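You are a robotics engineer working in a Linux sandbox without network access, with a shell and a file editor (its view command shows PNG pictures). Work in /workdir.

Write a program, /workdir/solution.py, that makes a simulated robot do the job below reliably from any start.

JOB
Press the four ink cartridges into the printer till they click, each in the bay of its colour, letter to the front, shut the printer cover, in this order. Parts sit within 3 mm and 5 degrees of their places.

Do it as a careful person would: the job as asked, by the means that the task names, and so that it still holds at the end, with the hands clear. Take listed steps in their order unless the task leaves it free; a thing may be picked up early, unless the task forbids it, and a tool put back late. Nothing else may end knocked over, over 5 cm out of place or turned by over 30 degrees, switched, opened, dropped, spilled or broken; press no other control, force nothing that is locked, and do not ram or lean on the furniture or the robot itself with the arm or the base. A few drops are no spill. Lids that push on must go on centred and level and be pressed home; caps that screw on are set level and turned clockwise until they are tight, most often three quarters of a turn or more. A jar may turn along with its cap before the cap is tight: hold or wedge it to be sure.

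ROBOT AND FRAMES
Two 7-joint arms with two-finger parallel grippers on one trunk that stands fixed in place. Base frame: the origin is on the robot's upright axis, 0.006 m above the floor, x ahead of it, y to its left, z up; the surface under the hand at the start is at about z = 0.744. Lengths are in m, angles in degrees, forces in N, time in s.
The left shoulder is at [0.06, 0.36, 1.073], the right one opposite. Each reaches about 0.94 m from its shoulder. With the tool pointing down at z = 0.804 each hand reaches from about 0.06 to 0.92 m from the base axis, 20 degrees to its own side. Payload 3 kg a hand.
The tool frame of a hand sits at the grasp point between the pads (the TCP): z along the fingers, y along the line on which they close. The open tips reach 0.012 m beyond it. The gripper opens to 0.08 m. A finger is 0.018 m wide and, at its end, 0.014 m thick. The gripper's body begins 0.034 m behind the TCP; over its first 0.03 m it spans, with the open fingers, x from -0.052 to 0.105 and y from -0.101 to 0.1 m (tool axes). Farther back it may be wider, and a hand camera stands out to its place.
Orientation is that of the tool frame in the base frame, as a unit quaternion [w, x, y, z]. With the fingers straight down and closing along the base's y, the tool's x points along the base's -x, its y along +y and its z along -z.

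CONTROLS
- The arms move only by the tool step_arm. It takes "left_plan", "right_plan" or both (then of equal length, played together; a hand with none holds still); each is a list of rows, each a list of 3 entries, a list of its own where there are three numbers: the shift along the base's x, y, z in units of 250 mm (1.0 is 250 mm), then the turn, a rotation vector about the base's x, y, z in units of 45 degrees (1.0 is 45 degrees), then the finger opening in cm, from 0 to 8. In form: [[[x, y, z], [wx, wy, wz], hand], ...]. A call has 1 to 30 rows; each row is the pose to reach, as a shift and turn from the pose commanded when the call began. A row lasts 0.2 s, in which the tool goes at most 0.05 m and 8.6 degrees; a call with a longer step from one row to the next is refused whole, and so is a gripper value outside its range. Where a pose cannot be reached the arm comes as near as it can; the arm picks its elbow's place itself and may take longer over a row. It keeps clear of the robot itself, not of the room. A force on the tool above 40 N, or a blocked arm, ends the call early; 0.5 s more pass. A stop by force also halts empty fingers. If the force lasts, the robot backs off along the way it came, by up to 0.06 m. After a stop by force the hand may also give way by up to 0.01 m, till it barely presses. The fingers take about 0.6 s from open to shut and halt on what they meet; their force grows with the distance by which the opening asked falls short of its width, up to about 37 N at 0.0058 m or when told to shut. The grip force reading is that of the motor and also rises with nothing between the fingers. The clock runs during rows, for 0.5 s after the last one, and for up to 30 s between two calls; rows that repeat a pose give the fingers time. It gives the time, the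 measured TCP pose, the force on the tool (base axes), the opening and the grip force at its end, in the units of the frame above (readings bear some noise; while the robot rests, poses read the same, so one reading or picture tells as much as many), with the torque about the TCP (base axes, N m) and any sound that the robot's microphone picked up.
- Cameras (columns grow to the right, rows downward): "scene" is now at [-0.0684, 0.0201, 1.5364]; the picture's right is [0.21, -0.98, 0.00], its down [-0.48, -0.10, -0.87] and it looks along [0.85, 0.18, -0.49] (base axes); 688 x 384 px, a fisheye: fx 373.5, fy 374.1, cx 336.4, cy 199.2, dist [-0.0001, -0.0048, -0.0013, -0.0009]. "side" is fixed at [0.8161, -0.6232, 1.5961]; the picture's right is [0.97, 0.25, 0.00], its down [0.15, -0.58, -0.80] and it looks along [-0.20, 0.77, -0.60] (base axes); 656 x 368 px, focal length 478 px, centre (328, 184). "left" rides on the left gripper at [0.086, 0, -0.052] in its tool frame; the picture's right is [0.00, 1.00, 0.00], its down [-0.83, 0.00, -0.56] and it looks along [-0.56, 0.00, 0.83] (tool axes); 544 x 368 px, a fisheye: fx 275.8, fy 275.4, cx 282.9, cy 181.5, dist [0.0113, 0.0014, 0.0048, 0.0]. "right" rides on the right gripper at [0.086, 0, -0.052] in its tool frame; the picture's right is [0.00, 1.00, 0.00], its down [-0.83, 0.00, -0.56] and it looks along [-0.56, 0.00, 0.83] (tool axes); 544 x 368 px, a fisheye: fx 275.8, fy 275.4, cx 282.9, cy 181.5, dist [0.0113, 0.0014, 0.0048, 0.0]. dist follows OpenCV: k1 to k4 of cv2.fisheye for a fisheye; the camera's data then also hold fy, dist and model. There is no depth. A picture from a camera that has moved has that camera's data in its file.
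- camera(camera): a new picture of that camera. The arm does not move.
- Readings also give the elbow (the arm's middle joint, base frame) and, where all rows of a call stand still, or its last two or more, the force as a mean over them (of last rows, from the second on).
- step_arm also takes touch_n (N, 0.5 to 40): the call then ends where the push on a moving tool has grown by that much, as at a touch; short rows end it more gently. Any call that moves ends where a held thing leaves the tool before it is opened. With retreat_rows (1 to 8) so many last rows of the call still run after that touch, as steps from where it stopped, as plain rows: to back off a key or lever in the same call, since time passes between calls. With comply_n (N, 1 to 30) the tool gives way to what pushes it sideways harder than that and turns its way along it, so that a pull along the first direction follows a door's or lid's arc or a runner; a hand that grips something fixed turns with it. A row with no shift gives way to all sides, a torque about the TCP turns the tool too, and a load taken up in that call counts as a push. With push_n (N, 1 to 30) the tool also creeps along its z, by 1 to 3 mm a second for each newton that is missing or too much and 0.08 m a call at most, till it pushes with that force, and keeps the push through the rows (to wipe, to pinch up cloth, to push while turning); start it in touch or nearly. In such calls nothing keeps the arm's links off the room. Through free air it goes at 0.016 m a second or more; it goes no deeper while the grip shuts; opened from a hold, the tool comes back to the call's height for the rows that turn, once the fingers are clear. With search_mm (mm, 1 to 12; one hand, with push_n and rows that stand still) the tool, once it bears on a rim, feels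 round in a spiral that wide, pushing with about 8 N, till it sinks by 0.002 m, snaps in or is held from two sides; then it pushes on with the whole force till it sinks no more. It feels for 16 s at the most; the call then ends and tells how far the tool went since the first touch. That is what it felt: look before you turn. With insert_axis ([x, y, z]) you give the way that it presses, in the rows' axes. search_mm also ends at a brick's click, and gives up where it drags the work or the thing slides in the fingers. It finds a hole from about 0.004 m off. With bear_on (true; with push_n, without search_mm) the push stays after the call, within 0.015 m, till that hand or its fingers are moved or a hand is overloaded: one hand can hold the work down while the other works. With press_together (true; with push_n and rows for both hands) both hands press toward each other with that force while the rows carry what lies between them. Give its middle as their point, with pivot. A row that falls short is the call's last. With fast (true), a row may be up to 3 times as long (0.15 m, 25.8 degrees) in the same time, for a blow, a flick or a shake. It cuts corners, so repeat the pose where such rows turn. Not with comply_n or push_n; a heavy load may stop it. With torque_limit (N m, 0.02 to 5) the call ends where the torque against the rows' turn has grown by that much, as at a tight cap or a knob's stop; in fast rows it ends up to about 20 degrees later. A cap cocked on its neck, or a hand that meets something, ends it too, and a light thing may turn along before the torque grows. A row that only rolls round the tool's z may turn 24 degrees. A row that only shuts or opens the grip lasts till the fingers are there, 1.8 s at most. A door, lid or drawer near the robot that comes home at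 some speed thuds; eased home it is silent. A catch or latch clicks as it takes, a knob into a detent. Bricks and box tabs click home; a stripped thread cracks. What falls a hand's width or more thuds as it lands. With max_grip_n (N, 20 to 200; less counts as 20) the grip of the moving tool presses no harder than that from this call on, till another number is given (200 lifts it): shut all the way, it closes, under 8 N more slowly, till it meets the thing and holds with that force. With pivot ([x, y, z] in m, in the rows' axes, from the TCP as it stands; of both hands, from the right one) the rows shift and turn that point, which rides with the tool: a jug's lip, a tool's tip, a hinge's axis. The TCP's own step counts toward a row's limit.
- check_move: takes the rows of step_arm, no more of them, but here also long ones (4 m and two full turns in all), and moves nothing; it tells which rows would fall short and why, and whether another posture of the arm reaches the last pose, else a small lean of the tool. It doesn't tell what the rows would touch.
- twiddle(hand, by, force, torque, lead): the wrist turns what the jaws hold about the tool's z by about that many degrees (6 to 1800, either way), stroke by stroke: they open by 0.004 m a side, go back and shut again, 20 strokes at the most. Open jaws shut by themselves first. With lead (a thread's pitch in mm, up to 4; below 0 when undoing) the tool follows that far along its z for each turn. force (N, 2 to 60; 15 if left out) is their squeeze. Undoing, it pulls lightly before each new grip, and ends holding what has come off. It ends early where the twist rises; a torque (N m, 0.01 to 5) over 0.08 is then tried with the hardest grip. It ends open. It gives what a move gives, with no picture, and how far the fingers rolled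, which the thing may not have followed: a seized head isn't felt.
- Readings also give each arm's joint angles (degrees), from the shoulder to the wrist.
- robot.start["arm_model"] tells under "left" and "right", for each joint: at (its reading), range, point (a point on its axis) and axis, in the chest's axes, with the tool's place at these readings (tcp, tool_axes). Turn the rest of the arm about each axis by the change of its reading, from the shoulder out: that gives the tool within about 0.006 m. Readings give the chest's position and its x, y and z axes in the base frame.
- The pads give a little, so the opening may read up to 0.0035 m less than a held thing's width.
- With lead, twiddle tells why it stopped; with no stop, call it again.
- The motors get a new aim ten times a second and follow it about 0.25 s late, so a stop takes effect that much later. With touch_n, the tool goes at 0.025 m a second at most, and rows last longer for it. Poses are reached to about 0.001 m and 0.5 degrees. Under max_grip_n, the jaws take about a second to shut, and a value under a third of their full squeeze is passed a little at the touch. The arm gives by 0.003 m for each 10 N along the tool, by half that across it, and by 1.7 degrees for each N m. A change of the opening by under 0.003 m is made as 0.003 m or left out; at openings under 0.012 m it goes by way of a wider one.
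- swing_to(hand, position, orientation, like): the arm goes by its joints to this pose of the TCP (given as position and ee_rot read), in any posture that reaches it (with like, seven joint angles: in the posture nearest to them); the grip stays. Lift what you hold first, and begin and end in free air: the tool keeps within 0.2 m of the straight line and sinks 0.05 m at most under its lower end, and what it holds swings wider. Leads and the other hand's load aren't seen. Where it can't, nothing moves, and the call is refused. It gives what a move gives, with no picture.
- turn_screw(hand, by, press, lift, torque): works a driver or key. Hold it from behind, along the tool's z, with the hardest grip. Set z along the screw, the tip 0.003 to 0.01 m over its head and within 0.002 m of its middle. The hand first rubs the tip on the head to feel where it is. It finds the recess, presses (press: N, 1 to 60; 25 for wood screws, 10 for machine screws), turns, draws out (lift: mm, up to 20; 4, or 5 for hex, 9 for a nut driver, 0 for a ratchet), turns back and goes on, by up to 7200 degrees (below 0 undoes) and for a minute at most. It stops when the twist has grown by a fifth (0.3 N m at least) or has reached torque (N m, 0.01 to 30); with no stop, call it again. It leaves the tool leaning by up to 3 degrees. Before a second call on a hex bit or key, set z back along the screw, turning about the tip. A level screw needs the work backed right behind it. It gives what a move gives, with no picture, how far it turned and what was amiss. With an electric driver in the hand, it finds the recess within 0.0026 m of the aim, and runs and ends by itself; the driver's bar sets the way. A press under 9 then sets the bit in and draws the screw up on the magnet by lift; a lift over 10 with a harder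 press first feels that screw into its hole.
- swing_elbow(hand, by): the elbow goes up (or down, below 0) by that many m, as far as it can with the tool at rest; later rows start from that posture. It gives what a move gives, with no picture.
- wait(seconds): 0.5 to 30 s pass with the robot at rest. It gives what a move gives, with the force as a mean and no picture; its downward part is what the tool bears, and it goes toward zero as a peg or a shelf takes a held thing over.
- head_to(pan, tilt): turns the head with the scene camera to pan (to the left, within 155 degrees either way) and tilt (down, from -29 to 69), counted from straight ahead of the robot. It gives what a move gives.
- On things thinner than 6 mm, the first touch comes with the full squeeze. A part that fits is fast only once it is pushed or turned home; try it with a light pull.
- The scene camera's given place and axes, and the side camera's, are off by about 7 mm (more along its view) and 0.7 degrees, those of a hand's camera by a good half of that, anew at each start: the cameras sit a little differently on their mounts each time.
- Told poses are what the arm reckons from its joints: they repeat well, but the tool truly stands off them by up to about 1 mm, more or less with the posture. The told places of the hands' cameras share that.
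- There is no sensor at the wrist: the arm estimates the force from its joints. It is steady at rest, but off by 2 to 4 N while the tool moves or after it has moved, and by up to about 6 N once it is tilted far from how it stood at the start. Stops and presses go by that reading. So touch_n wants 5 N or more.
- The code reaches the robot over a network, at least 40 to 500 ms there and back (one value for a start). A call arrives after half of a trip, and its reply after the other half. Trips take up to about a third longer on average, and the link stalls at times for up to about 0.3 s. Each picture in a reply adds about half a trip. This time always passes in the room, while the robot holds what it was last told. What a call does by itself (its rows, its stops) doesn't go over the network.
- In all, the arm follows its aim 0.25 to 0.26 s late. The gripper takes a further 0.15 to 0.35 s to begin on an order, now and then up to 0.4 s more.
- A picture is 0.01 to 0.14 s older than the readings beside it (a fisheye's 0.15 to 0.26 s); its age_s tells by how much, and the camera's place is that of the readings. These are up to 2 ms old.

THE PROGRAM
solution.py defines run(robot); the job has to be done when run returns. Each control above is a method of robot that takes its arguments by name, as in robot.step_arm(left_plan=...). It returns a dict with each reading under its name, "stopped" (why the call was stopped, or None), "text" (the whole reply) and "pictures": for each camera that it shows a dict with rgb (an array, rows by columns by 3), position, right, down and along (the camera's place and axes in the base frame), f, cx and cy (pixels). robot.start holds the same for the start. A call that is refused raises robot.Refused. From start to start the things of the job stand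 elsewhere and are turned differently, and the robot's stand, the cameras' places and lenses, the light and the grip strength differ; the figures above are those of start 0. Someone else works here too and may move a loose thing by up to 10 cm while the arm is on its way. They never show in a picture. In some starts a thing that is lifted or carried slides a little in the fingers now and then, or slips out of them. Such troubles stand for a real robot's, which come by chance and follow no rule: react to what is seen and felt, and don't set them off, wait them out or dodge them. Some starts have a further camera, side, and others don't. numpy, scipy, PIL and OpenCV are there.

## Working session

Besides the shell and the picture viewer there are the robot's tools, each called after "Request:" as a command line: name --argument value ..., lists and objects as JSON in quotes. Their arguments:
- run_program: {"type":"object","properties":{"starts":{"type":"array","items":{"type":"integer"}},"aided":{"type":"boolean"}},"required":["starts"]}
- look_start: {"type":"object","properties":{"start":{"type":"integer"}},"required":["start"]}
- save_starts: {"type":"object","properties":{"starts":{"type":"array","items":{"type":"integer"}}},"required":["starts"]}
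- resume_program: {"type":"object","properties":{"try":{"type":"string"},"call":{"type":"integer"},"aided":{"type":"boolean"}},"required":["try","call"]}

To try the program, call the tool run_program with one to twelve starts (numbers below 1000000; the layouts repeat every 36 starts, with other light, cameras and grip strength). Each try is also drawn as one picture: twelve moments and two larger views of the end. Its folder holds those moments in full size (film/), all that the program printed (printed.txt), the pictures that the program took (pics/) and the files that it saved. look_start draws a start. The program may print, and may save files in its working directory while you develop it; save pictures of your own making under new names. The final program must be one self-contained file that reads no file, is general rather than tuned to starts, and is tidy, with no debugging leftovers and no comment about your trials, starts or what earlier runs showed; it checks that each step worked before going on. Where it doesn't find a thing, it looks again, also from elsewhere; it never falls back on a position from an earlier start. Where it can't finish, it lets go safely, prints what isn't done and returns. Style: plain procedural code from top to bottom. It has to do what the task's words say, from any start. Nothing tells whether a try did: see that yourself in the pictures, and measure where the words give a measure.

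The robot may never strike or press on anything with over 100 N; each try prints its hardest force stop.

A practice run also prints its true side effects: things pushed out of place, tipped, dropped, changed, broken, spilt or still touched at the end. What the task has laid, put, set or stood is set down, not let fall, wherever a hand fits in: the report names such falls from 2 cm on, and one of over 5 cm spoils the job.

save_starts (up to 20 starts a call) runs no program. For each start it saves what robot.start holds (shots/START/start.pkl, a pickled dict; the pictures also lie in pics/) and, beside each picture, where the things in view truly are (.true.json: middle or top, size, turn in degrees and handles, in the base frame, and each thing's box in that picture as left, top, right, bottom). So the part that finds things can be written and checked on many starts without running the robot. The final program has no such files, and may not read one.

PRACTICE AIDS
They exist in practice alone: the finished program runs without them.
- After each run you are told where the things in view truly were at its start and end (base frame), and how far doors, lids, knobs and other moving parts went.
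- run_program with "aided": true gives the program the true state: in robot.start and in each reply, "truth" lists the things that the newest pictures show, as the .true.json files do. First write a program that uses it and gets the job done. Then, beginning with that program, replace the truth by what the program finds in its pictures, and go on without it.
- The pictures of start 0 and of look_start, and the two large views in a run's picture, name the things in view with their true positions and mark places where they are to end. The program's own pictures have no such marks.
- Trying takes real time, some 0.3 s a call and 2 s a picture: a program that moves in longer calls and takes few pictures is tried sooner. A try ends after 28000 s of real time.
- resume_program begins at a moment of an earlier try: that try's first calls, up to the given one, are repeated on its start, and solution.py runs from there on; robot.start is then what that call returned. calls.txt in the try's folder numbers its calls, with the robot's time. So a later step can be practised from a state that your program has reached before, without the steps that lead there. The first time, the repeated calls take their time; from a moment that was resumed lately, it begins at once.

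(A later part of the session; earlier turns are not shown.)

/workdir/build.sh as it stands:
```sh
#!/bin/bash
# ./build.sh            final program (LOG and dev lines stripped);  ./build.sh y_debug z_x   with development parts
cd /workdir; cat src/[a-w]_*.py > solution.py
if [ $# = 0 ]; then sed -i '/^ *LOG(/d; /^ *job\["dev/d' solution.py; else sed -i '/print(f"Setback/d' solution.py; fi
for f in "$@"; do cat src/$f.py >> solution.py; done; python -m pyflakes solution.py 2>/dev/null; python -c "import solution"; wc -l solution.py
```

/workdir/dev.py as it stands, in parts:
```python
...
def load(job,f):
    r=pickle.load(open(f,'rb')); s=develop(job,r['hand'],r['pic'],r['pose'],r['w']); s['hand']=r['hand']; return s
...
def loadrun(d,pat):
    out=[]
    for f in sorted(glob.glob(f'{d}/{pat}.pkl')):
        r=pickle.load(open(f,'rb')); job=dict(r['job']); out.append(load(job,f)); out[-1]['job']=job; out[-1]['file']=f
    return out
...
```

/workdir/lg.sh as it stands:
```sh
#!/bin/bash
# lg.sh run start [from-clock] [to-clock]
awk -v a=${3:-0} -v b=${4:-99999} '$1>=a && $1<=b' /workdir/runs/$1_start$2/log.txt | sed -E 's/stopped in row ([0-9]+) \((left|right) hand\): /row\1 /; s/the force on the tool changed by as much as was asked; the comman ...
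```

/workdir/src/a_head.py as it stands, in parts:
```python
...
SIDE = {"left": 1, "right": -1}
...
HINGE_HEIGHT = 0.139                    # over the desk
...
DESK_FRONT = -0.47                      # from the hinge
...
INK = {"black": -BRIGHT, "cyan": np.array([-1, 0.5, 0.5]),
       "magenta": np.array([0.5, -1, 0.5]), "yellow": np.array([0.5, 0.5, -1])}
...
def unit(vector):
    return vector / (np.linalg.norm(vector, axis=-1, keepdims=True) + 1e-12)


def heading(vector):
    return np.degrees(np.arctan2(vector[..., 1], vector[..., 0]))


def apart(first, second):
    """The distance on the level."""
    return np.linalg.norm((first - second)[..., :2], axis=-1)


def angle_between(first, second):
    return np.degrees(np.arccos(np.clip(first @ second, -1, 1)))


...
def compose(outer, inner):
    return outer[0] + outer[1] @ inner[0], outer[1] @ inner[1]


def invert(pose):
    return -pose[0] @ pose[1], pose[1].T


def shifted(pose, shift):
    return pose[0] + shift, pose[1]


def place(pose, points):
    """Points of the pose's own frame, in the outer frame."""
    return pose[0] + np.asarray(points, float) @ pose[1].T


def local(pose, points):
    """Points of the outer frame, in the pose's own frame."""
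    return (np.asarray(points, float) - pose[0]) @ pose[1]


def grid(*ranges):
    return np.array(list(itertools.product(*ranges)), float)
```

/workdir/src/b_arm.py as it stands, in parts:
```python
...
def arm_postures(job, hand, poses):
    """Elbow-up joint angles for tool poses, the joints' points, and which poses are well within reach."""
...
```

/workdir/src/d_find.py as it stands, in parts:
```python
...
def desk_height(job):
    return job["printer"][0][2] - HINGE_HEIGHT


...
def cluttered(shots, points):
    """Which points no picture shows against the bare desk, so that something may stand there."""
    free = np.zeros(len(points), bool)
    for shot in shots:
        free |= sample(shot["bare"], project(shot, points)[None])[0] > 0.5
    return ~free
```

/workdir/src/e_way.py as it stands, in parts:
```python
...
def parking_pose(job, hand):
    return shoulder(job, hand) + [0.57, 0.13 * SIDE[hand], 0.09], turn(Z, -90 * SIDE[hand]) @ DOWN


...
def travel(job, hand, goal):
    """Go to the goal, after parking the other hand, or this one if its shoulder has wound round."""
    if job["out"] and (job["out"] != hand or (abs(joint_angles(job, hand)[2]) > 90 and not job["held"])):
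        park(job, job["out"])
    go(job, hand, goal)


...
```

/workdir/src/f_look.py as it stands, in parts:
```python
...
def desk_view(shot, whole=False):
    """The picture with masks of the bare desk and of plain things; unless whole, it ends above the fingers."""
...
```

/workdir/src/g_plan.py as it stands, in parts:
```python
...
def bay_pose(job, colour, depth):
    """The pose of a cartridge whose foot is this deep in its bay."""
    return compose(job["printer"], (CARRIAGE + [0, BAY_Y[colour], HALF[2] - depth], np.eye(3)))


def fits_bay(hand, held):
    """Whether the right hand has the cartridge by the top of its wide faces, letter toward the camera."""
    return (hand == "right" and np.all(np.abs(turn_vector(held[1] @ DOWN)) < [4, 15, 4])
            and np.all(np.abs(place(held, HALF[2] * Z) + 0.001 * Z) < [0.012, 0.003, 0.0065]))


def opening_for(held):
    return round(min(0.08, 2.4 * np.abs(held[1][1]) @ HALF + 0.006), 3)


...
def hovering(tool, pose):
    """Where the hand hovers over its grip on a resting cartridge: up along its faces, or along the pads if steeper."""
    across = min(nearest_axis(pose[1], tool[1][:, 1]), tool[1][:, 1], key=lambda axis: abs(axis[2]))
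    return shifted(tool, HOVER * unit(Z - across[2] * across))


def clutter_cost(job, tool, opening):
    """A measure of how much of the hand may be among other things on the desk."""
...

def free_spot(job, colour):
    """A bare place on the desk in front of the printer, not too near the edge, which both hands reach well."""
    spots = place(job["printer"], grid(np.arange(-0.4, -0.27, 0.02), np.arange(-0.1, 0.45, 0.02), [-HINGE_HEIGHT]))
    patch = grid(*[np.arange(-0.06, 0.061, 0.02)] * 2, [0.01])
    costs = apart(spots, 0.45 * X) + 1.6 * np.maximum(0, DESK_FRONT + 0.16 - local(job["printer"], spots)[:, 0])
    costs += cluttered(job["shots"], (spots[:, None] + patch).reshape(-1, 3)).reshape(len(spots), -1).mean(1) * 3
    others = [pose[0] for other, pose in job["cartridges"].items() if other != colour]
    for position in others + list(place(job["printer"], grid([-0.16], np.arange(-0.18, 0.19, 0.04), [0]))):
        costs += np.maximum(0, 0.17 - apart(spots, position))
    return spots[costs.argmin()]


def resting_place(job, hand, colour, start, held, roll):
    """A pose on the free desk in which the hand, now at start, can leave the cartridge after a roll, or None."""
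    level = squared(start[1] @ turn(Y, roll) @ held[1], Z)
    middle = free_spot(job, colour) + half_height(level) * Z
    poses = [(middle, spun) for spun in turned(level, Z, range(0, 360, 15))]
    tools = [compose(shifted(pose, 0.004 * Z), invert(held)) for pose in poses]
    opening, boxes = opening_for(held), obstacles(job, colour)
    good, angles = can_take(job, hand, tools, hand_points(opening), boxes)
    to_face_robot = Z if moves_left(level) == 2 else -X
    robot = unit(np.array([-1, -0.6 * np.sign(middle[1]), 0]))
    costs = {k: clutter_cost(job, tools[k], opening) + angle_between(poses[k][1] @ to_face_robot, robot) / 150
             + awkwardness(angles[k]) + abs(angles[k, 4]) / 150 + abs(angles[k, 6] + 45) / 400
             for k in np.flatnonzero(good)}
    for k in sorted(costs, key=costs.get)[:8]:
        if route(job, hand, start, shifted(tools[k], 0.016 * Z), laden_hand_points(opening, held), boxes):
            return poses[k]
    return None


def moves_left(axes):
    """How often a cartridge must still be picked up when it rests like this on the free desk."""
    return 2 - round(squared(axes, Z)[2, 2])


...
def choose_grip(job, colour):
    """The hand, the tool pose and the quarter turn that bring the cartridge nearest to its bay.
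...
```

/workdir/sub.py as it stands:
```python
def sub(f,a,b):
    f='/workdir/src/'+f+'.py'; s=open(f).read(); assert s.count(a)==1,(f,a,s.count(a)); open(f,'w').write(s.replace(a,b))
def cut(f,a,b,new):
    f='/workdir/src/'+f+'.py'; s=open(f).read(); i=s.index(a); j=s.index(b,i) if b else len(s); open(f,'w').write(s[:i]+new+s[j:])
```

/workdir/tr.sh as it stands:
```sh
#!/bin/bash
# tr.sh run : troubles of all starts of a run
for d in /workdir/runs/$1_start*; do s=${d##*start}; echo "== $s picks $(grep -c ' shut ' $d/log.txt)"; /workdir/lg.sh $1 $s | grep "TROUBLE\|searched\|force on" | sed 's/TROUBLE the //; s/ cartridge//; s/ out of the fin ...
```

```bash
cd /workdir && cp -r src keep/src_026 && cat > t54.py <<'E'
# replay the planner on the first surveys of real runs
from dev import *
import dev
real=cluttered
for d in sorted(x for r in sys.argv[2:] for x in glob.glob(f'runs/{r}*'))[int(sys.argv[1])::2]:
    t0=time.time(); job=loadrun(d,'07_*')[0]['job']; job['failed grips']={k:[] for k in INK}
    job['shots']=[desk_view(load(job,f)) for f in sorted(glob.glob(d+'/0[3-6]_survey.pkl'))]; line=[]
    def follow(job,hand,rows,**o): job['aim'][hand]=rows[-1]; job['top']=max(r[0][2] for r in rows); job['q']=arm_postures(job,hand,rows)[0]
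    dev.follow=follow; dev.joint_angles=lambda j,h:arm_postures(j,h,[j["aim"][h]])[0][0]*[1,1,0,1,1,1,1]; dev.grip_width=lambda j,h:0
    for h in SIDE: job['aim'][h]=parking_pose(job,h)
    job['out']=None
    order=sorted(job['cartridges'],key=lambda c:(moves_left(job['cartridges'][c][1]),-local(job['printer'],job['cartridges'][c][0])[1]))
    for c in order:
        line.append('| '+c[0])
        try:
          for k in range(5):
            hand,tool,roll=choose_grip(job,c); pose=job['cartridges'][c]; held=compose(invert(tool),pose)
            lean=np.degrees(np.arccos(np.clip(-tool[1][2,2],-1,1)))*np.sign(tool[1][2,0]); cl=clutter_cost(job,tool,opening_for(held))
            line.append(f"{hand[0].upper()}{'xyz'[np.abs(held[1][1]).argmax()]}{lean:+.0f}"+('r' if roll else '')+(f'({cl:.1f})' if cl>.05 else ''))
            job['opening'][hand]=0.08; travel(job,hand,hovering(tool,pose))
            job['held']=held; del job['cartridges'][c]; job['opening'][hand]=opening_for(held)
            if fits_bay(hand,held):
                travel(job,hand,compose(bay_pose(job,c,-0.05),invert(held))); job['held']=None; line.append(f"^{100*(job['top']-desk_height(job)):.0f}"); break
            new=resting_place(job,hand,c,job['aim'][hand],held,roll); T=compose(new,invert(held))
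            travel(job,hand,shifted(T,0.02*Z)); job['held']=None; job['cartridges'][c]=new; job['aim'][hand]=shifted(job['aim'][hand],0.035*Z)
            p=local(job['printer'],new[0])*100; A=job['printer'][1].T@new[1]; cl=clutter_cost(job,T,opening_for(held)); aw=max(map(awkwardness,job['q']))
            line.append(f"@{p[0]:.0f},{p[1]:.0f},{heading(A[:,0] if A[2,2]>.9 else A[:,2]):.0f}"+(f'({cl:.1f})' if cl>.05 else '')+(f'[{aw:.1f}]' if aw>.5 else ''))
        except Trouble as e: line.append(f'!!{e}'); job['held']=None; job['cartridges'].pop(c,None)
    print(int(d.split('start')[1])%36,*line,flush=True)
E
run() { (OMP_NUM_THREADS=1 python t54.py 0 "$@" > v/o0.txt & OMP_NUM_THREADS=1 python t54.py 1 "$@" > v/o1.txt; wait); cat v/o0.txt v/o1.txt | sort -n; }
run 026
python - <<'E'
from sub import *
sub('g_plan','np.arange(-0.4, -0.27, 0.02)','np.arange(-0.38, -0.25, 0.02)')
sub('g_plan','1.6 * np.maximum(0, DESK_FRONT + 0.16 -','2.5 * np.maximum(0, DESK_FRONT + 0.19 -')
sub('g_plan','np.maximum(0, 0.17 - apart(spots, position))','2 * np.maximum(0, 0.15 - apart(spots, position))')
sub('g_plan','''    """A pose on the free desk in which the hand, now at start, can leave the cartridge after a roll, or None."""
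''','''    """A pose on the free desk in which the hand, now at start, can leave the cartridge after a roll, or None.

    It best lies with its top toward the robot, and stands in line with the desk's edge so as not to tumble over that.
    """
''')
sub('g_plan','''    to_face_robot = Z if moves_left(level) == 2 else -X
    robot = unit(np.array([-1, -0.6 * np.sign(middle[1]), 0]))
    costs = {k: clutter_cost(job, tools[k], opening) + angle_between(poses[k][1] @ to_face_robot, robot) / 150
''','''    to_robot = unit(np.array([-1, -0.6 * np.sign(middle[1]), 0]))
    axis, direction = (Z, to_robot) if moves_left(level) == 2 else (X, job["printer"][1] @ Y)
    costs = {k: clutter_cost(job, tools[k], opening) + angle_between(poses[k][1] @ axis, direction) / 150
''')
E
echo; run 026
```

```text
5 | b Ry-0 ^21 | m Lx-0 @-30,38,-28 Ry+0 ^21 | c Lx-18(0.1) @-30,38,17 Ry+0 ^21 | y Rz+12 @-28,38,-150 Lx+48r @-28,38,30[0.9] Ry+0 ^21
7 | b Ry-0 ^21 | m Lx-0 @-34,20,-13 Ry+0 ^21 | c Lx-18(0.3) @-32,20,-43 Ry-0 ^21 | y Lz+0(0.4) @-32,20,166 Rx-24r @-32,20,-149 Ry-0 ^21
8 | y Lx-0 @-34,12,-23 Ry+0 ^21 | b Lx-0 @-34,12,-24 Ry-0 ^21 | m Lx-0 @-34,12,-24 Ry+0 ^21 | c Lx-12(0.2) @-34,12,-39 Ry-0 ^21
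10 | y Lx+6 @-34,10,-18 Ry-0 ^21 | b Lx+6 @-34,10,-32 Ry-0 ^21 | m Lx+0 @-34,10,-18 Ry-0 ^21 | c Lx+24(0.1) @-34,10,-17 Ry-0 ^21
13 | y Ry-12 ^21 | m Lx+0 @-32,22,34 Ry-0 ^21 | c Lx-30(0.4) @-32,22,33 Ry+0 ^21 | b Rx-24r @-32,22,-174 Ry+0 ^21
14 | b Ry+12 ^21 | m Lx-0 @-32,10,-30 Ry+0 ^21 | c Lx-12 @-32,10,-60 Ry+0 ^21 | y Lx-24r(0.6) @-32,10,-18 Ry-0 ^21
18 | y Lx+0 @-32,22,20 Ry+0 ^21 | m Lx-0 @-32,22,20 Ry+0 ^21 | c Lx-18(0.2) @-32,22,34 Ry-0 ^21 | b Rx-24r @-32,22,171(0.1) Ry+0 ^21
21 | y Ry+0 ^21 | b Ry-0 ^21 | c Lx+0 @-32,20,-28 Ry-0 ^21 | m Rx-15 @-32,20,-22 Ry+0 ^21
22 | y Ly-0 @-34,6,-15 Ry-0 ^21 | b Lx-0 @-34,6,-15 Ry-0 ^21 | m Lx-0 @-34,6,-14 Ry+0 ^21 | c Ry+18 @-34,6,-14 Ry+0 ^21
29 | y Ry-0 ^21 | m Ry-0 ^21 | c Ry-7 @-34,12,-36 Ry-0 ^21
33 | y Ry+0 ^21 | b Ry-0 ^21 | m Lx+0 @-32,30,31 Ry+0 ^21 | c Lx-24(0.3) @-32,30,46 Ry+0 ^21
34 | b Ry-0 ^21 | m Lx-0 @-32,32,13 Ry+0 ^21 | c Lx-12(0.1) @-32,32,28 Ry+0 ^21 | y Rx+48r(0.7) @-32,32,40 Ry-0 ^21

5 | b Ry-0 ^21 | m Lx-0 @-28,38,92 Ry+0 ^21 | c Lx-18(0.1) @-28,38,92(0.1) Ry-0 ^21 | y Rz+12 @-26,38,-150 Lx+48r @-26,38,30[1.0] Ry+0 ^21
7 | b Ry-0 ^21 | m Lx-0 @-30,24,92 Ry+0 ^21 | c Lx-18(0.3) @-28,26,62(0.1) Ry-0 ^21 | y Lz+0(0.4) @-28,26,-134 Lx-24r @-28,26,1 Ry-0 ^21
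8 | y Lx-0 @-32,12,82 Ry+0 ^21 | b Lx-0 @-32,12,96 Ry+0 ^21 | m Lx-0 @-32,12,81 Ry-0 ^21 | c Lx-12(0.2) @-32,12,96 Ry+0 ^21
10 | y Lx+6 @-32,10,87 Ry-0 ^21 | b Lx+6 @-32,10,88 Ry-0 ^21 | m Lx+0 @-32,10,87 Ry-0 ^21 | c Lx+24(0.1) @-32,10,88 Ry-0 ^21
13 | y Ry-12 ^21 | m Lx+0 @-28,28,94 Ry-0 ^21 | c Lx-30(0.4) @-28,28,63 Ry+0 ^21 | b Rx-24r @-28,28,-144 Ry+0 ^21
14 | b Ry+12 ^21 | m Lx-0 @-32,10,90 Ry+0 ^21 | c Lx-12 @-32,10,90 Ry-0 ^21 | y Lx-24r(0.6) @-32,10,12 Ry-0 ^21
18 | y Lx+0 @-28,26,80 Ry+0 ^21 | m Lx-0 @-28,26,80 Ry+0 ^21 | c Lx-18(0.2) @-28,26,94 Ry-0 ^21 | b Rx-24r @-28,26,-174(0.2) Ry+0 ^21
21 | y Ry+0 ^21 | b Ry-0 ^21 | c Lx+0 @-28,26,92 Ry-0 ^21 | m Rx-15 @-28,26,128 Ry+0 ^21
22 | y Ly-0 @-32,6,75 Ry-0 ^21 | b Lx-0 @-32,6,90 Ry+0 ^21 | m Lx-0 @-32,6,91 Ry-0 ^21 | c Ry+18 @-32,6,91 Ry+0 ^21
29 | y Ry-0 ^21 | m Ry-0 ^21 | c Ry-7 @-32,4,69 Ry-0 ^21
33 | y Ry+0 ^21 | b Ry-0 ^21 | m Lx+0 @-28,30,91 Ry+0 ^21 | c Lx-24(0.3) @-28,30,91 Ry-0 ^21
34 | b Ry-0 ^21 | m Lx-0 @-28,30,88 Ry+0 ^21 | c Lx-12(0.1) @-28,30,88 Ry-0 ^21 | y Rx+48r(0.7) @-28,32,70 Ry-0 ^21
```

```bash
cd /workdir && python - <<'E'
from sub import *
cut('g_plan','def free_spot(','    costs += cluttered(','''def free_spot(job, colour):
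    """A bare place in front of the printer which both hands reach well, away from the desk's edge and the leads."""
    spots = grid(np.arange(-0.38, -0.27, 0.02), np.arange(-0.1, 0.45, 0.02), [-HINGE_HEIGHT])
    costs = 2.5 * (DESK_FRONT - spots[:, 0]) + 1.2 * np.maximum(0, spots[:, 1] - 0.24)
    spots, patch = place(job["printer"], spots), grid(*[np.arange(-0.06, 0.061, 0.02)] * 2, [0.01])
    costs += apart(spots, 0.45 * X)
''')
E
run() { (OMP_NUM_THREADS=1 python t54.py 0 "$@" > v/o0.txt & OMP_NUM_THREADS=1 python t54.py 1 "$@" > v/o1.txt; wait); cat v/o0.txt v/o1.txt | sort -n; }
run 026 019 021 023 | awk '!s[$1]++' | sed 's/ ^21//g'; ./build.sh y_debug
```

```text
0 | y Ry-6 | m Lx-0 @-32,14,91 Ry-0 | c Lx-12(0.1) @-32,14,90 Ry+0
1 | y Ry+0 | b Ry-0 | m Ry+0 | c Lx-0 @-28,24,100 Ry-0
2 | y Ry+0 | b Ry+0 | m Lx+0 @-28,26,80 Ry+0 | c Lx-24(0.3) @-28,26,94(0.1) Ry-0
3 | y Ry-0 | b Ry-0 | m Lx-0 @-32,18,91 Ry-0 | c Lx+0 @-30,20,90 Ry+0
4 | y Ry-12 | b Ry-0 | m Ry+0 | c Lx-0 @-28,24,91 Ry-0
5 | b Ry-0 | m Lx-0 @-28,28,92 Ry+0 | c Lx-18(0.1) @-28,28,107(0.1) Ry-0 | y Rz+12 @-28,28,-165 Lx-24r @-28,28,120(1.2) Ry+0
7 | b Ry-0 | m Lx-0 @-30,24,92 Ry+0 | c Lx-18(0.2) @-28,24,77(0.3) Ry+0 | y Lz-6(0.4) @-28,24,-135 Lx-24r @-28,24,0 Ry+0
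8 | y Lx-0 @-32,12,82 Ry+0 | b Lx-0 @-32,12,96 Ry+0 | m Lx-0 @-32,12,81 Ry-0 | c Lx-12(0.2) @-32,12,96 Ry+0
9 | y Ry+0 | m Lx-0 @-30,24,87 Ry-0 | c Lx-18(0.1) @-30,24,85 Ry+0 | b Rx-24r(0.3) @-28,24,164(0.3) Ry-0
10 | y Lx+6 @-32,10,87 Ry+0 | b Lx+6 @-32,10,87 Ry-0 | m Lx-0 @-32,10,87 Ry+0 | c Lx+24(0.1) @-32,10,88 Ry-0
13 | y Ry-12 | m Lx+0 @-30,24,94 Ry+0 | c Lx-24(0.2) @-30,24,92 Ry+0 | b Rx-24r @-30,24,-158 Ry-0
14 | b Ry+12 | m Lx-0 @-32,10,90 Ry+0 | c Lx-12 @-32,10,90 Ry-0 | y Lx-24r(0.6) @-32,10,12 Ry-0
16 | y Ry+0 | m Ry+0 | c Ry+0 @-34,24,64 Ry-0 | b Rz+12 @-34,24,157 Rx+48r @-34,24,-38[1.7] Ry-0
17 | y Lx+0 @-32,16,86 Ry-0 | b Ry+12 | m Ry-12 | c Lx-0 @-32,16,86 Ry+0
18 | y Lx+0 @-28,24,80 Ry+0 | m Lx-0 @-28,24,80 Ry-0 | c Lx-18(0.2) @-28,24,94 Ry-0 | b Rx-24r @-28,24,-174(0.1) Ry+0
19 | y Rx+0 @-30,12,83 Ry+0 | b Ry-5 | m Lx+0 @-30,12,83 Ry-0 | c Lx-6 @-30,12,97 Ry-0
20 | y Ry+0 | b Ry-0 | m Ry+0 | c Ry-0
21 | y Ry+0 | b Ry-0 | c Lx+0 @-28,24,92 Ry-0 | m Rx-15 @-28,24,-157 Ry+0
22 | y Ly-0 @-32,6,75 Ry+0 | b Lx-0 @-32,6,90 Ry+0 | m Lx-0 @-32,6,91 Ry-0 | c Ry+30 @-32,6,91 Ry+0
23 | y Ry-12 | b Ry+6 | m Ry+0 | c Lx-0 @-30,24,88 Ry-0
24 | y Lx+0 @-30,16,88 Ry+0 | b Ry+6 | m Ry+0 | c Ry-0
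25 | y Ry-12 | b Ry+12 | m Lx-0 @-30,20,89 Ry-0 | c Lx-18(0.4) @-30,20,89 Ry+0
26 | y Ry+0 | b Ry-0 | m Lx-0 @-30,22,80 Ry+0 | c Lx-18(0.2) @-30,22,94 Ry-0
27 | y Ry+0 | m Ry+0 | c Ry-0 @-34,18,71 Ry+0
28 | y Ry+0 | b Ry+0 | m Ry+0 | c Ry+0 @-34,22,73 Ry+0
29 | y Ry-0 | m Ry-0
30 | y Rx+0 @-32,6,90 Ry+0 | b Ry-8 | m Ry-0 | c Lx-0 @-32,6,88 Ry-0
31 | y Ry+0 | b Ry-0 | m Ry+0 | c Lx-0 @-30,24,95 Ry-0
33 | y Ry+0 | b Ry-0 | m Lx+0 @-28,26,91 Ry+0 | c Lx-24(0.3) @-28,26,91 Ry-0
34 | b Ry+0 | m Rx-0 @-28,28,89 Ry+0 | c Lx-12(0.1) @-28,28,88 Ry-0 | y Rx+48r(0.6) @-28,28,84(0.1) Ry-0
35 | y Ry-6 | b Ry-0 | m Lx-0 @-32,22,91 Ry-0 | c Lx-6 @-30,24,91 Ry+0
1397 solution.py
```

Request:
run_program --starts '[7205,7207,7213,7214,7216,7218,7221,7234,7209,7225,7210,7202]'

```text
start 7205: the program ran to its end; ended at 801 s after 376 calls; force stops 1, the hardest at 40 N; side effects: none; picture: runs/027_start7205/film.png
truly, at the start (base frame, m): ink cartridge middle [0.589, -0.066, 0.791], turned 98.0 degrees; ink cartridge middle [0.599, -0.137, 0.791], turned 98.0 degrees; ink cartridge middle [0.597, -0.101, 0.791], turned -82.0 degrees; ink cartridge middle [0.575, 0.022, 0.766], turned 162.0 degrees; printer cover middle [0.775, -0.345, 0.973], turned to 106.1 degrees (shut 0.0, open 125.0)
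truly, at the end (base frame, m): ink cartridge middle [0.686, -0.366, 0.859], turned -84.0 degrees; ink cartridge middle [0.688, -0.392, 0.859], turned -84.0 degrees; ink cartridge middle [0.691, -0.418, 0.859], turned -84.0 degrees; ink cartridge middle [0.694, -0.444, 0.858], turned -84.0 degrees; printer cover middle [0.678, -0.355, 0.896], turned to -0.0 degrees (shut 0.0, open 125.0); inkjet printer middle [0.725, -0.35, 0.826], turned -84.0 degrees
truly, parts that move: printer cover turns from 0 (shut) to 125 (open) degrees: 106.1 at the start, -0 to 106.5 on the way, -0 at the end; end desk cable flap turns from 0 (shut) to 95 (open) degrees: 17.7 at the start, 17.7 to 17.7 on the way, 17.7 at the end
Done.

start 7207: the program ran to its end; ended at 632 s after 308 calls; force stops 0; side effects: none; picture: runs/027_start7207/film.png
truly, at the start (base frame, m): ink cartridge middle [0.675, 0.064, 0.787], turned 82.0 degrees; ink cartridge middle [0.665, -0.008, 0.787], turned 82.0 degrees; ink cartridge middle [0.673, 0.028, 0.787], turned -98.0 degrees; ink cartridge middle [0.772, 0.018, 0.762], turned 17.0 degrees; printer cover middle [0.81, -0.262, 0.966], turned to 112.8 degrees (shut 0.0, open 125.0)
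truly, at the end (base frame, m): ink cartridge middle [0.71, -0.257, 0.855], turned -100.0 degrees; ink cartridge middle [0.706, -0.282, 0.854], turned -100.0 degrees; ink cartridge middle [0.701, -0.308, 0.854], turned -100.0 degrees; ink cartridge middle [0.696, -0.334, 0.854], turned -100.0 degrees; printer cover middle [0.706, -0.244, 0.891], turned to -0.0 degrees (shut 0.0, open 125.0); inkjet printer middle [0.753, -0.252, 0.822], turned -100.0 degrees; yellow plug middle [0.687, 0.3, 0.76], turned 170.0 degrees
truly, parts that move: printer cover turns from 0 (shut) to 125 (open) degrees: 112.8 at the start, -0 to 113.3 on the way, -0 at the end; end desk cable flap turns from 0 (shut) to 95 (open) degrees: -0 at the start, -0 to -0 on the way, -0 at the end
Done.

start 7213: the program ran to its end; ended at 354 s after 199 calls; force stops 0; side effects: none; picture: runs/027_start7213/film.png
truly, at the start (base frame, m): ink cartridge middle [0.667, 0.196, 0.762], turned 15.0 degrees; ink cartridge middle [0.735, 0.004, 0.787], turned 89.0 degrees; ink cartridge middle [0.738, 0.04, 0.787], turned -91.0 degrees; ink cartridge middle [0.739, 0.112, 0.787], turned -91.0 degrees; printer cover middle [0.864, -0.22, 0.967], turned to 110.7 degrees (shut 0.0, open 125.0)
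truly, at the end (base frame, m): ink cartridge middle [0.767, -0.228, 0.854], turned -93.0 degrees; ink cartridge middle [0.766, -0.254, 0.855], turned -93.0 degrees; ink cartridge middle [0.764, -0.28, 0.854], turned -93.0 degrees; ink cartridge middle [0.763, -0.306, 0.854], turned -93.0 degrees; printer cover middle [0.761, -0.216, 0.892], turned to -0.0 degrees (shut 0.0, open 125.0)
truly, parts that move: printer cover turns from 0 (shut) to 125 (open) degrees: 110.7 at the start, -0 to 111.1 on the way, -0 at the end; end desk cable flap turns from 0 (shut) to 95 (open) degrees: -0 at the start, -0 to -0 on the way, -0 at the end
Done.

start 7214: the program ran to its end; ended at 440 s after 202 calls; force stops 0; side effects: none; picture: runs/027_start7214/film.png
truly, at the start (base frame, m): ink cartridge middle [0.62, 0.236, 0.777], turned 100.0 degrees; ink cartridge middle [0.632, 0.165, 0.777], turned 100.0 degrees; ink cartridge middle [0.629, 0.201, 0.777], turned -80.0 degrees; ink cartridge middle [0.475, 0.294, 0.752], turned -176.0 degrees; printer cover middle [0.822, -0.038, 0.949], turned to 124.3 degrees (shut 0.0, open 125.0)
truly, at the end (base frame, m): ink cartridge middle [0.712, -0.069, 0.844], turned -80.0 degrees; ink cartridge middle [0.717, -0.095, 0.845], turned -80.0 degrees; ink cartridge middle [0.721, -0.12, 0.845], turned -81.0 degrees; ink cartridge middle [0.726, -0.146, 0.844], turned -80.0 degrees; printer cover middle [0.704, -0.058, 0.882], turned to -0.0 degrees (shut 0.0, open 125.0); blue plug middle [0.58, 0.445, 0.75], turned -170.0 degrees; red plug middle [0.631, 0.375, 0.749], turned -170.0 degrees; yellow plug middle [0.502, 0.447, 0.75], turned -170.0 degrees; green plug middle [0.553, 0.369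, 0.749], turned -170.0 degrees
truly, parts that move: printer cover turns from 0 (shut) to 125 (open) degrees: 124.3 at the start, -0 to 125 on the way, -0 at the end; end desk cable flap turns from 0 (shut) to 95 (open) degrees: -0 at the start, -0 to -0 on the way, -0 at the end
Done.

start 7216: the program ran to its end; ended at 470 s after 256 calls; force stops 0; side effects: none; picture: runs/027_start7216/film.png
truly, at the start (base frame, m): ink cartridge middle [0.791, 0.019, 0.759], turned 164.0 degrees; ink cartridge middle [0.564, -0.011, 0.784], turned 60.0 degrees; ink cartridge middle [0.584, 0.019, 0.784], turned -120.0 degrees; ink cartridge middle [0.62, 0.081, 0.784], turned -120.0 degrees; printer cover middle [0.799, -0.276, 0.962], turned to 115.9 degrees (shut 0.0, open 125.0)
truly, at the end (base frame, m): ink cartridge middle [0.695, -0.279, 0.851], turned -94.0 degrees; ink cartridge middle [0.693, -0.305, 0.851], turned -95.0 degrees; ink cartridge middle [0.691, -0.331, 0.851], turned -95.0 degrees; ink cartridge middle [0.689, -0.357, 0.851], turned -95.0 degrees; printer cover middle [0.69, -0.267, 0.889], turned to -0.0 degrees (shut 0.0, open 125.0); inkjet printer middle [0.737, -0.271, 0.819], turned -95.0 degrees
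truly, parts that move: printer cover turns from 0 (shut) to 125 (open) degrees: 115.9 at the start, -0 to 116.4 on the way, -0 at the end; end desk cable flap turns from 0 (shut) to 95 (open) degrees: 15.3 at the start, 15.3 to 15.3 on the way, 15.3 at the end
Done.

start 7218: the program ran to its end; ended at 974 s after 528 calls; force stops 0; side effects: none; picture: runs/027_start7218/film.png
truly, at the start (base frame, m): ink cartridge middle [0.544, 0.205, 0.759], turned 130.0 degrees; ink cartridge middle [0.698, 0.056, 0.784], turned 88.0 degrees; ink cartridge middle [0.703, 0.092, 0.784], turned -92.0 degrees; ink cartridge middle [0.705, 0.164, 0.784], turned -92.0 degrees; printer cover middle [0.841, -0.157, 0.964], turned to 110.9 degrees (shut 0.0, open 125.0)
truly, at the end (base frame, m): ink cartridge middle [0.746, -0.182, 0.851], turned -83.0 degrees; ink cartridge middle [0.749, -0.207, 0.851], turned -82.0 degrees; ink cartridge middle [0.752, -0.233, 0.851], turned -82.0 degrees; ink cartridge middle [0.756, -0.259, 0.851], turned -83.0 degrees; printer cover middle [0.738, -0.171, 0.889], turned to -0.0 degrees (shut 0.0, open 125.0); blue plug middle [0.635, 0.338, 0.758], turned -173.0 degrees; yellow plug middle [0.558, 0.343, 0.758], turned -173.0 degrees
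truly, parts that move: printer cover turns from 0 (shut) to 125 (open) degrees: 110.9 at the start, -0 to 111.4 on the way, -0 at the end; end desk cable flap turns from 0 (shut) to 95 (open) degrees: -0 at the start, -0 to -0 on the way, -0 at the end
Done.

start 7221: the program ran to its end; ended at 406 s after 213 calls; force stops 0; side effects: none; picture: runs/027_start7221/film.png
truly, at the start (base frame, m): ink cartridge middle [0.664, 0.069, 0.776], turned 94.0 degrees; ink cartridge middle [0.668, -0.003, 0.776], turned 94.0 degrees; ink cartridge middle [0.801, -0.048, 0.771], turned 53.0 degrees; ink cartridge middle [0.664, 0.105, 0.776], turned -86.0 degrees; printer cover middle [0.758, -0.283, 0.955], turned to 111.5 degrees (shut 0.0, open 125.0)
truly, at the end (base frame, m): ink cartridge middle [0.66, -0.273, 0.843], turned -103.0 degrees; ink cartridge middle [0.654, -0.298, 0.843], turned -103.0 degrees; ink cartridge middle [0.648, -0.323, 0.843], turned -103.0 degrees; ink cartridge middle [0.642, -0.349, 0.843], turned -103.0 degrees; printer cover middle [0.656, -0.26, 0.88], turned to -0.0 degrees (shut 0.0, open 125.0); inkjet printer middle [0.703, -0.271, 0.81], turned -103.0 degrees
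truly, parts that move: printer cover turns from 0 (shut) to 125 (open) degrees: 111.5 at the start, -0 to 111.9 on the way, -0 at the end; end desk cable flap turns from 0 (shut) to 95 (open) degrees: -0 at the start, -0 to -0 on the way, -0 at the end
Done.

start 7234: the program ran to its end; ended at 598 s after 276 calls; force stops 0; side effects: none; picture: runs/027_start7234/film.png
truly, at the start (base frame, m): ink cartridge middle [0.666, 0.041, 0.775], turned 130.0 degrees; ink cartridge middle [0.713, -0.014, 0.775], turned 130.0 degrees; ink cartridge middle [0.692, 0.015, 0.775], turned -50.0 degrees; ink cartridge middle [0.601, 0.114, 0.75], turned 124.0 degrees; printer cover middle [0.885, -0.232, 0.95], turned to 120.0 degrees (shut 0.0, open 125.0)
truly, at the end (base frame, m): ink cartridge middle [0.781, -0.267, 0.842], turned -78.0 degrees; ink cartridge middle [0.787, -0.292, 0.843], turned -78.0 degrees; ink cartridge middle [0.792, -0.317, 0.843], turned -78.0 degrees; ink cartridge middle [0.798, -0.343, 0.843], turned -78.0 degrees; printer cover middle [0.772, -0.256, 0.88], turned to -0.0 degrees (shut 0.0, open 125.0)
truly, parts that move: printer cover turns from 0 (shut) to 125 (open) degrees: 120 at the start, -0 to 120.8 on the way, -0 at the end; end desk cable flap turns from 0 (shut) to 95 (open) degrees: -0 at the start, -0 to -0 on the way, -0 at the end
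Done.

start 7209: the program ran to its end; ended at 384 s after 199 calls; force stops 0; side effects: none; picture: runs/027_start7209/film.png
truly, at the start (base frame, m): ink cartridge middle [0.55, 0.064, 0.767], turned -99.0 degrees; ink cartridge middle [0.647, -0.02, 0.792], turned 96.0 degrees; ink cartridge middle [0.646, 0.016, 0.792], turned -84.0 degrees; ink cartridge middle [0.638, 0.088, 0.792], turned -84.0 degrees; printer cover middle [0.811, -0.222, 0.974], turned to 106.6 degrees (shut 0.0, open 125.0)
truly, at the end (base frame, m): ink cartridge middle [0.723, -0.249, 0.859], turned -80.0 degrees; ink cartridge middle [0.727, -0.274, 0.859], turned -81.0 degrees; ink cartridge middle [0.731, -0.3, 0.859], turned -81.0 degrees; ink cartridge middle [0.735, -0.326, 0.859], turned -80.0 degrees; printer cover middle [0.714, -0.238, 0.896], turned to -0.0 degrees (shut 0.0, open 125.0)
truly, parts that move: printer cover turns from 0 (shut) to 125 (open) degrees: 106.6 at the start, -0 to 106.9 on the way, -0 at the end; end desk cable flap turns from 0 (shut) to 95 (open) degrees: 16.3 at the start, 16.3 to 16.3 on the way, 16.3 at the end
Done.

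start 7225: the program ran to its end; ended at 376 s after 190 calls; force stops 0; side effects: none; picture: runs/027_start7225/film.png
truly, at the start (base frame, m): ink cartridge middle [0.705, 0.159, 0.775], turned 128.0 degrees; ink cartridge middle [0.749, 0.102, 0.775], turned 128.0 degrees; ink cartridge middle [0.73, 0.132, 0.775], turned -52.0 degrees; ink cartridge middle [0.686, 0.189, 0.775], turned -52.0 degrees; printer cover middle [0.822, -0.125, 0.952], turned to 116.2 degrees (shut 0.0, open 125.0)
truly, at the end (base frame, m): ink cartridge middle [0.722, -0.155, 0.843], turned -80.0 degrees; ink cartridge middle [0.726, -0.181, 0.843], turned -80.0 degrees; ink cartridge middle [0.731, -0.206, 0.842], turned -80.0 degrees; ink cartridge middle [0.735, -0.232, 0.842], turned -81.0 degrees; printer cover middle [0.714, -0.144, 0.88], turned to -0.0 degrees (shut 0.0, open 125.0); blue plug middle [0.59, 0.36, 0.748], turned -170.0 degrees; yellow plug middle [0.513, 0.361, 0.748], turned -170.0 degrees
truly, parts that move: printer cover turns from 0 (shut) to 125 (open) degrees: 116.2 at the start, -0 to 116.8 on the way, -0 at the end; end desk cable flap turns from 0 (shut) to 95 (open) degrees: -0 at the start, -0 to -0 on the way, -0 at the end
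Done.

start 7210: the program ran to its end; ended at 651 s after 303 calls; force stops 0; side effects: none; picture: runs/027_start7210/film.png
truly, at the start (base frame, m): ink cartridge middle [0.801, 0.141, 0.78], turned 48.0 degrees; ink cartridge middle [0.753, 0.087, 0.78], turned 48.0 degrees; ink cartridge middle [0.779, 0.112, 0.78], turned -132.0 degrees; ink cartridge middle [0.827, 0.166, 0.78], turned -132.0 degrees; printer cover middle [0.835, -0.169, 0.955], turned to 120.0 degrees (shut 0.0, open 125.0)
truly, at the end (base frame, m): ink cartridge middle [0.726, -0.163, 0.848], turned -99.0 degrees; ink cartridge middle [0.722, -0.189, 0.847], turned -99.0 degrees; ink cartridge middle [0.718, -0.214, 0.847], turned -99.0 degrees; ink cartridge middle [0.714, -0.24, 0.848], turned -99.0 degrees; printer cover middle [0.722, -0.15, 0.885], turned to -0.0 degrees (shut 0.0, open 125.0); yellow plug middle [0.696, 0.393, 0.753], turned 171.0 degrees; blue plug middle [0.768, 0.366, 0.753], turned 171.0 degrees
truly, parts that move: printer cover turns from 0 (shut) to 125 (open) degrees: 120 at the start, -0 to 120.8 on the way, -0 at the end; end desk cable flap turns from 0 (shut) to 95 (open) degrees: -0 at the start, -0 to -0 on the way, -0 at the end
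Done.

start 7202: the program ran to its end; ended at 576 s after 263 calls; force stops 0; side effects: none; picture: runs/027_start7202/film.png
truly, at the start (base frame, m): ink cartridge middle [0.635, 0.031, 0.789], turned 115.0 degrees; ink cartridge middle [0.666, -0.034, 0.789], turned 115.0 degrees; ink cartridge middle [0.653, -0.001, 0.789], turned -65.0 degrees; ink cartridge middle [0.623, 0.065, 0.789], turned -65.0 degrees; printer cover middle [0.825, -0.249, 0.969], turned to 110.5 degrees (shut 0.0, open 125.0)
truly, at the end (base frame, m): ink cartridge middle [0.73, -0.271, 0.856], turned -84.0 degrees; ink cartridge middle [0.733, -0.297, 0.856], turned -84.0 degrees; ink cartridge middle [0.736, -0.323, 0.857], turned -84.0 degrees; ink cartridge middle [0.738, -0.349, 0.856], turned -84.0 degrees; printer cover middle [0.722, -0.26, 0.894], turned to -0.0 degrees (shut 0.0, open 125.0); inkjet printer middle [0.77, -0.255, 0.824], turned -84.0 degrees
truly, parts that move: printer cover turns from 0 (shut) to 125 (open) degrees: 110.5 at the start, -0 to 111.1 on the way, -0 at the end; end desk cable flap turns from 0 (shut) to 95 (open) degrees: -0 at the start, -0 to -0 on the way, -0 at the end
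Done.
```

```bash
cd /workdir; cp -r src keep/src_027; ./tr.sh 027 | cut -c1-140; ./lg.sh 027 7205 | grep -B4 -A2 '! .*force' | cut -c1-200
```

```text
== 7202 picks 9
346 #24 cyan slipped
443 #31 cyan slipped
== 7205 picks 15
173 #13 magenta slipped
397 #28 yellow slipped
570 #41 magenta slipped
670 #48 magenta slipped
794 #57 ! row2 the force on the tool passed its limit at 40 N (the readings are from after the stop) click
== 7207 picks 11
204 #16 magenta slipped
349 #27 cyan slipped
450 #38 yellow does not stay where it is seen
== 7209 picks 7
== 7210 picks 11
184 #14 black slipped
269 #21 black slipped
486 #38 black is no longer where it was seen
== 7213 picks 7
== 7214 picks 7
== 7216 picks 9
195 #19 cyan slipped
294 #28 black slipped
== 7218 picks 17
318 #27 cyan slipped
465 #45 black slipped
566 #59 black slipped
660 #73 fingers did not get hold of the black
== 7221 picks 6
== 7225 picks 6
168 #13 searched ((0.010653451991199377), (0.0013527495020772664), (1.0279978578459665))
== 7234 picks 10
390 #26 yellow slipped
480 #33 yellow slipped
760 #56 press snap 0.2 [-5.4, 1.9, 22.6]
765 #57 cover 107.5 136 182
784 #57 pulled 0 [0.7, -1.1, 0.7]
793 #57 press 2.8 [-4.4, -1.4, 15.0]
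794 #57 ! row2 the force on the tool passed its limit at 40 N (the readings are from after the stop) click
796 #57 press click 0.4 [-0.8, -0.6, -0.4]
```

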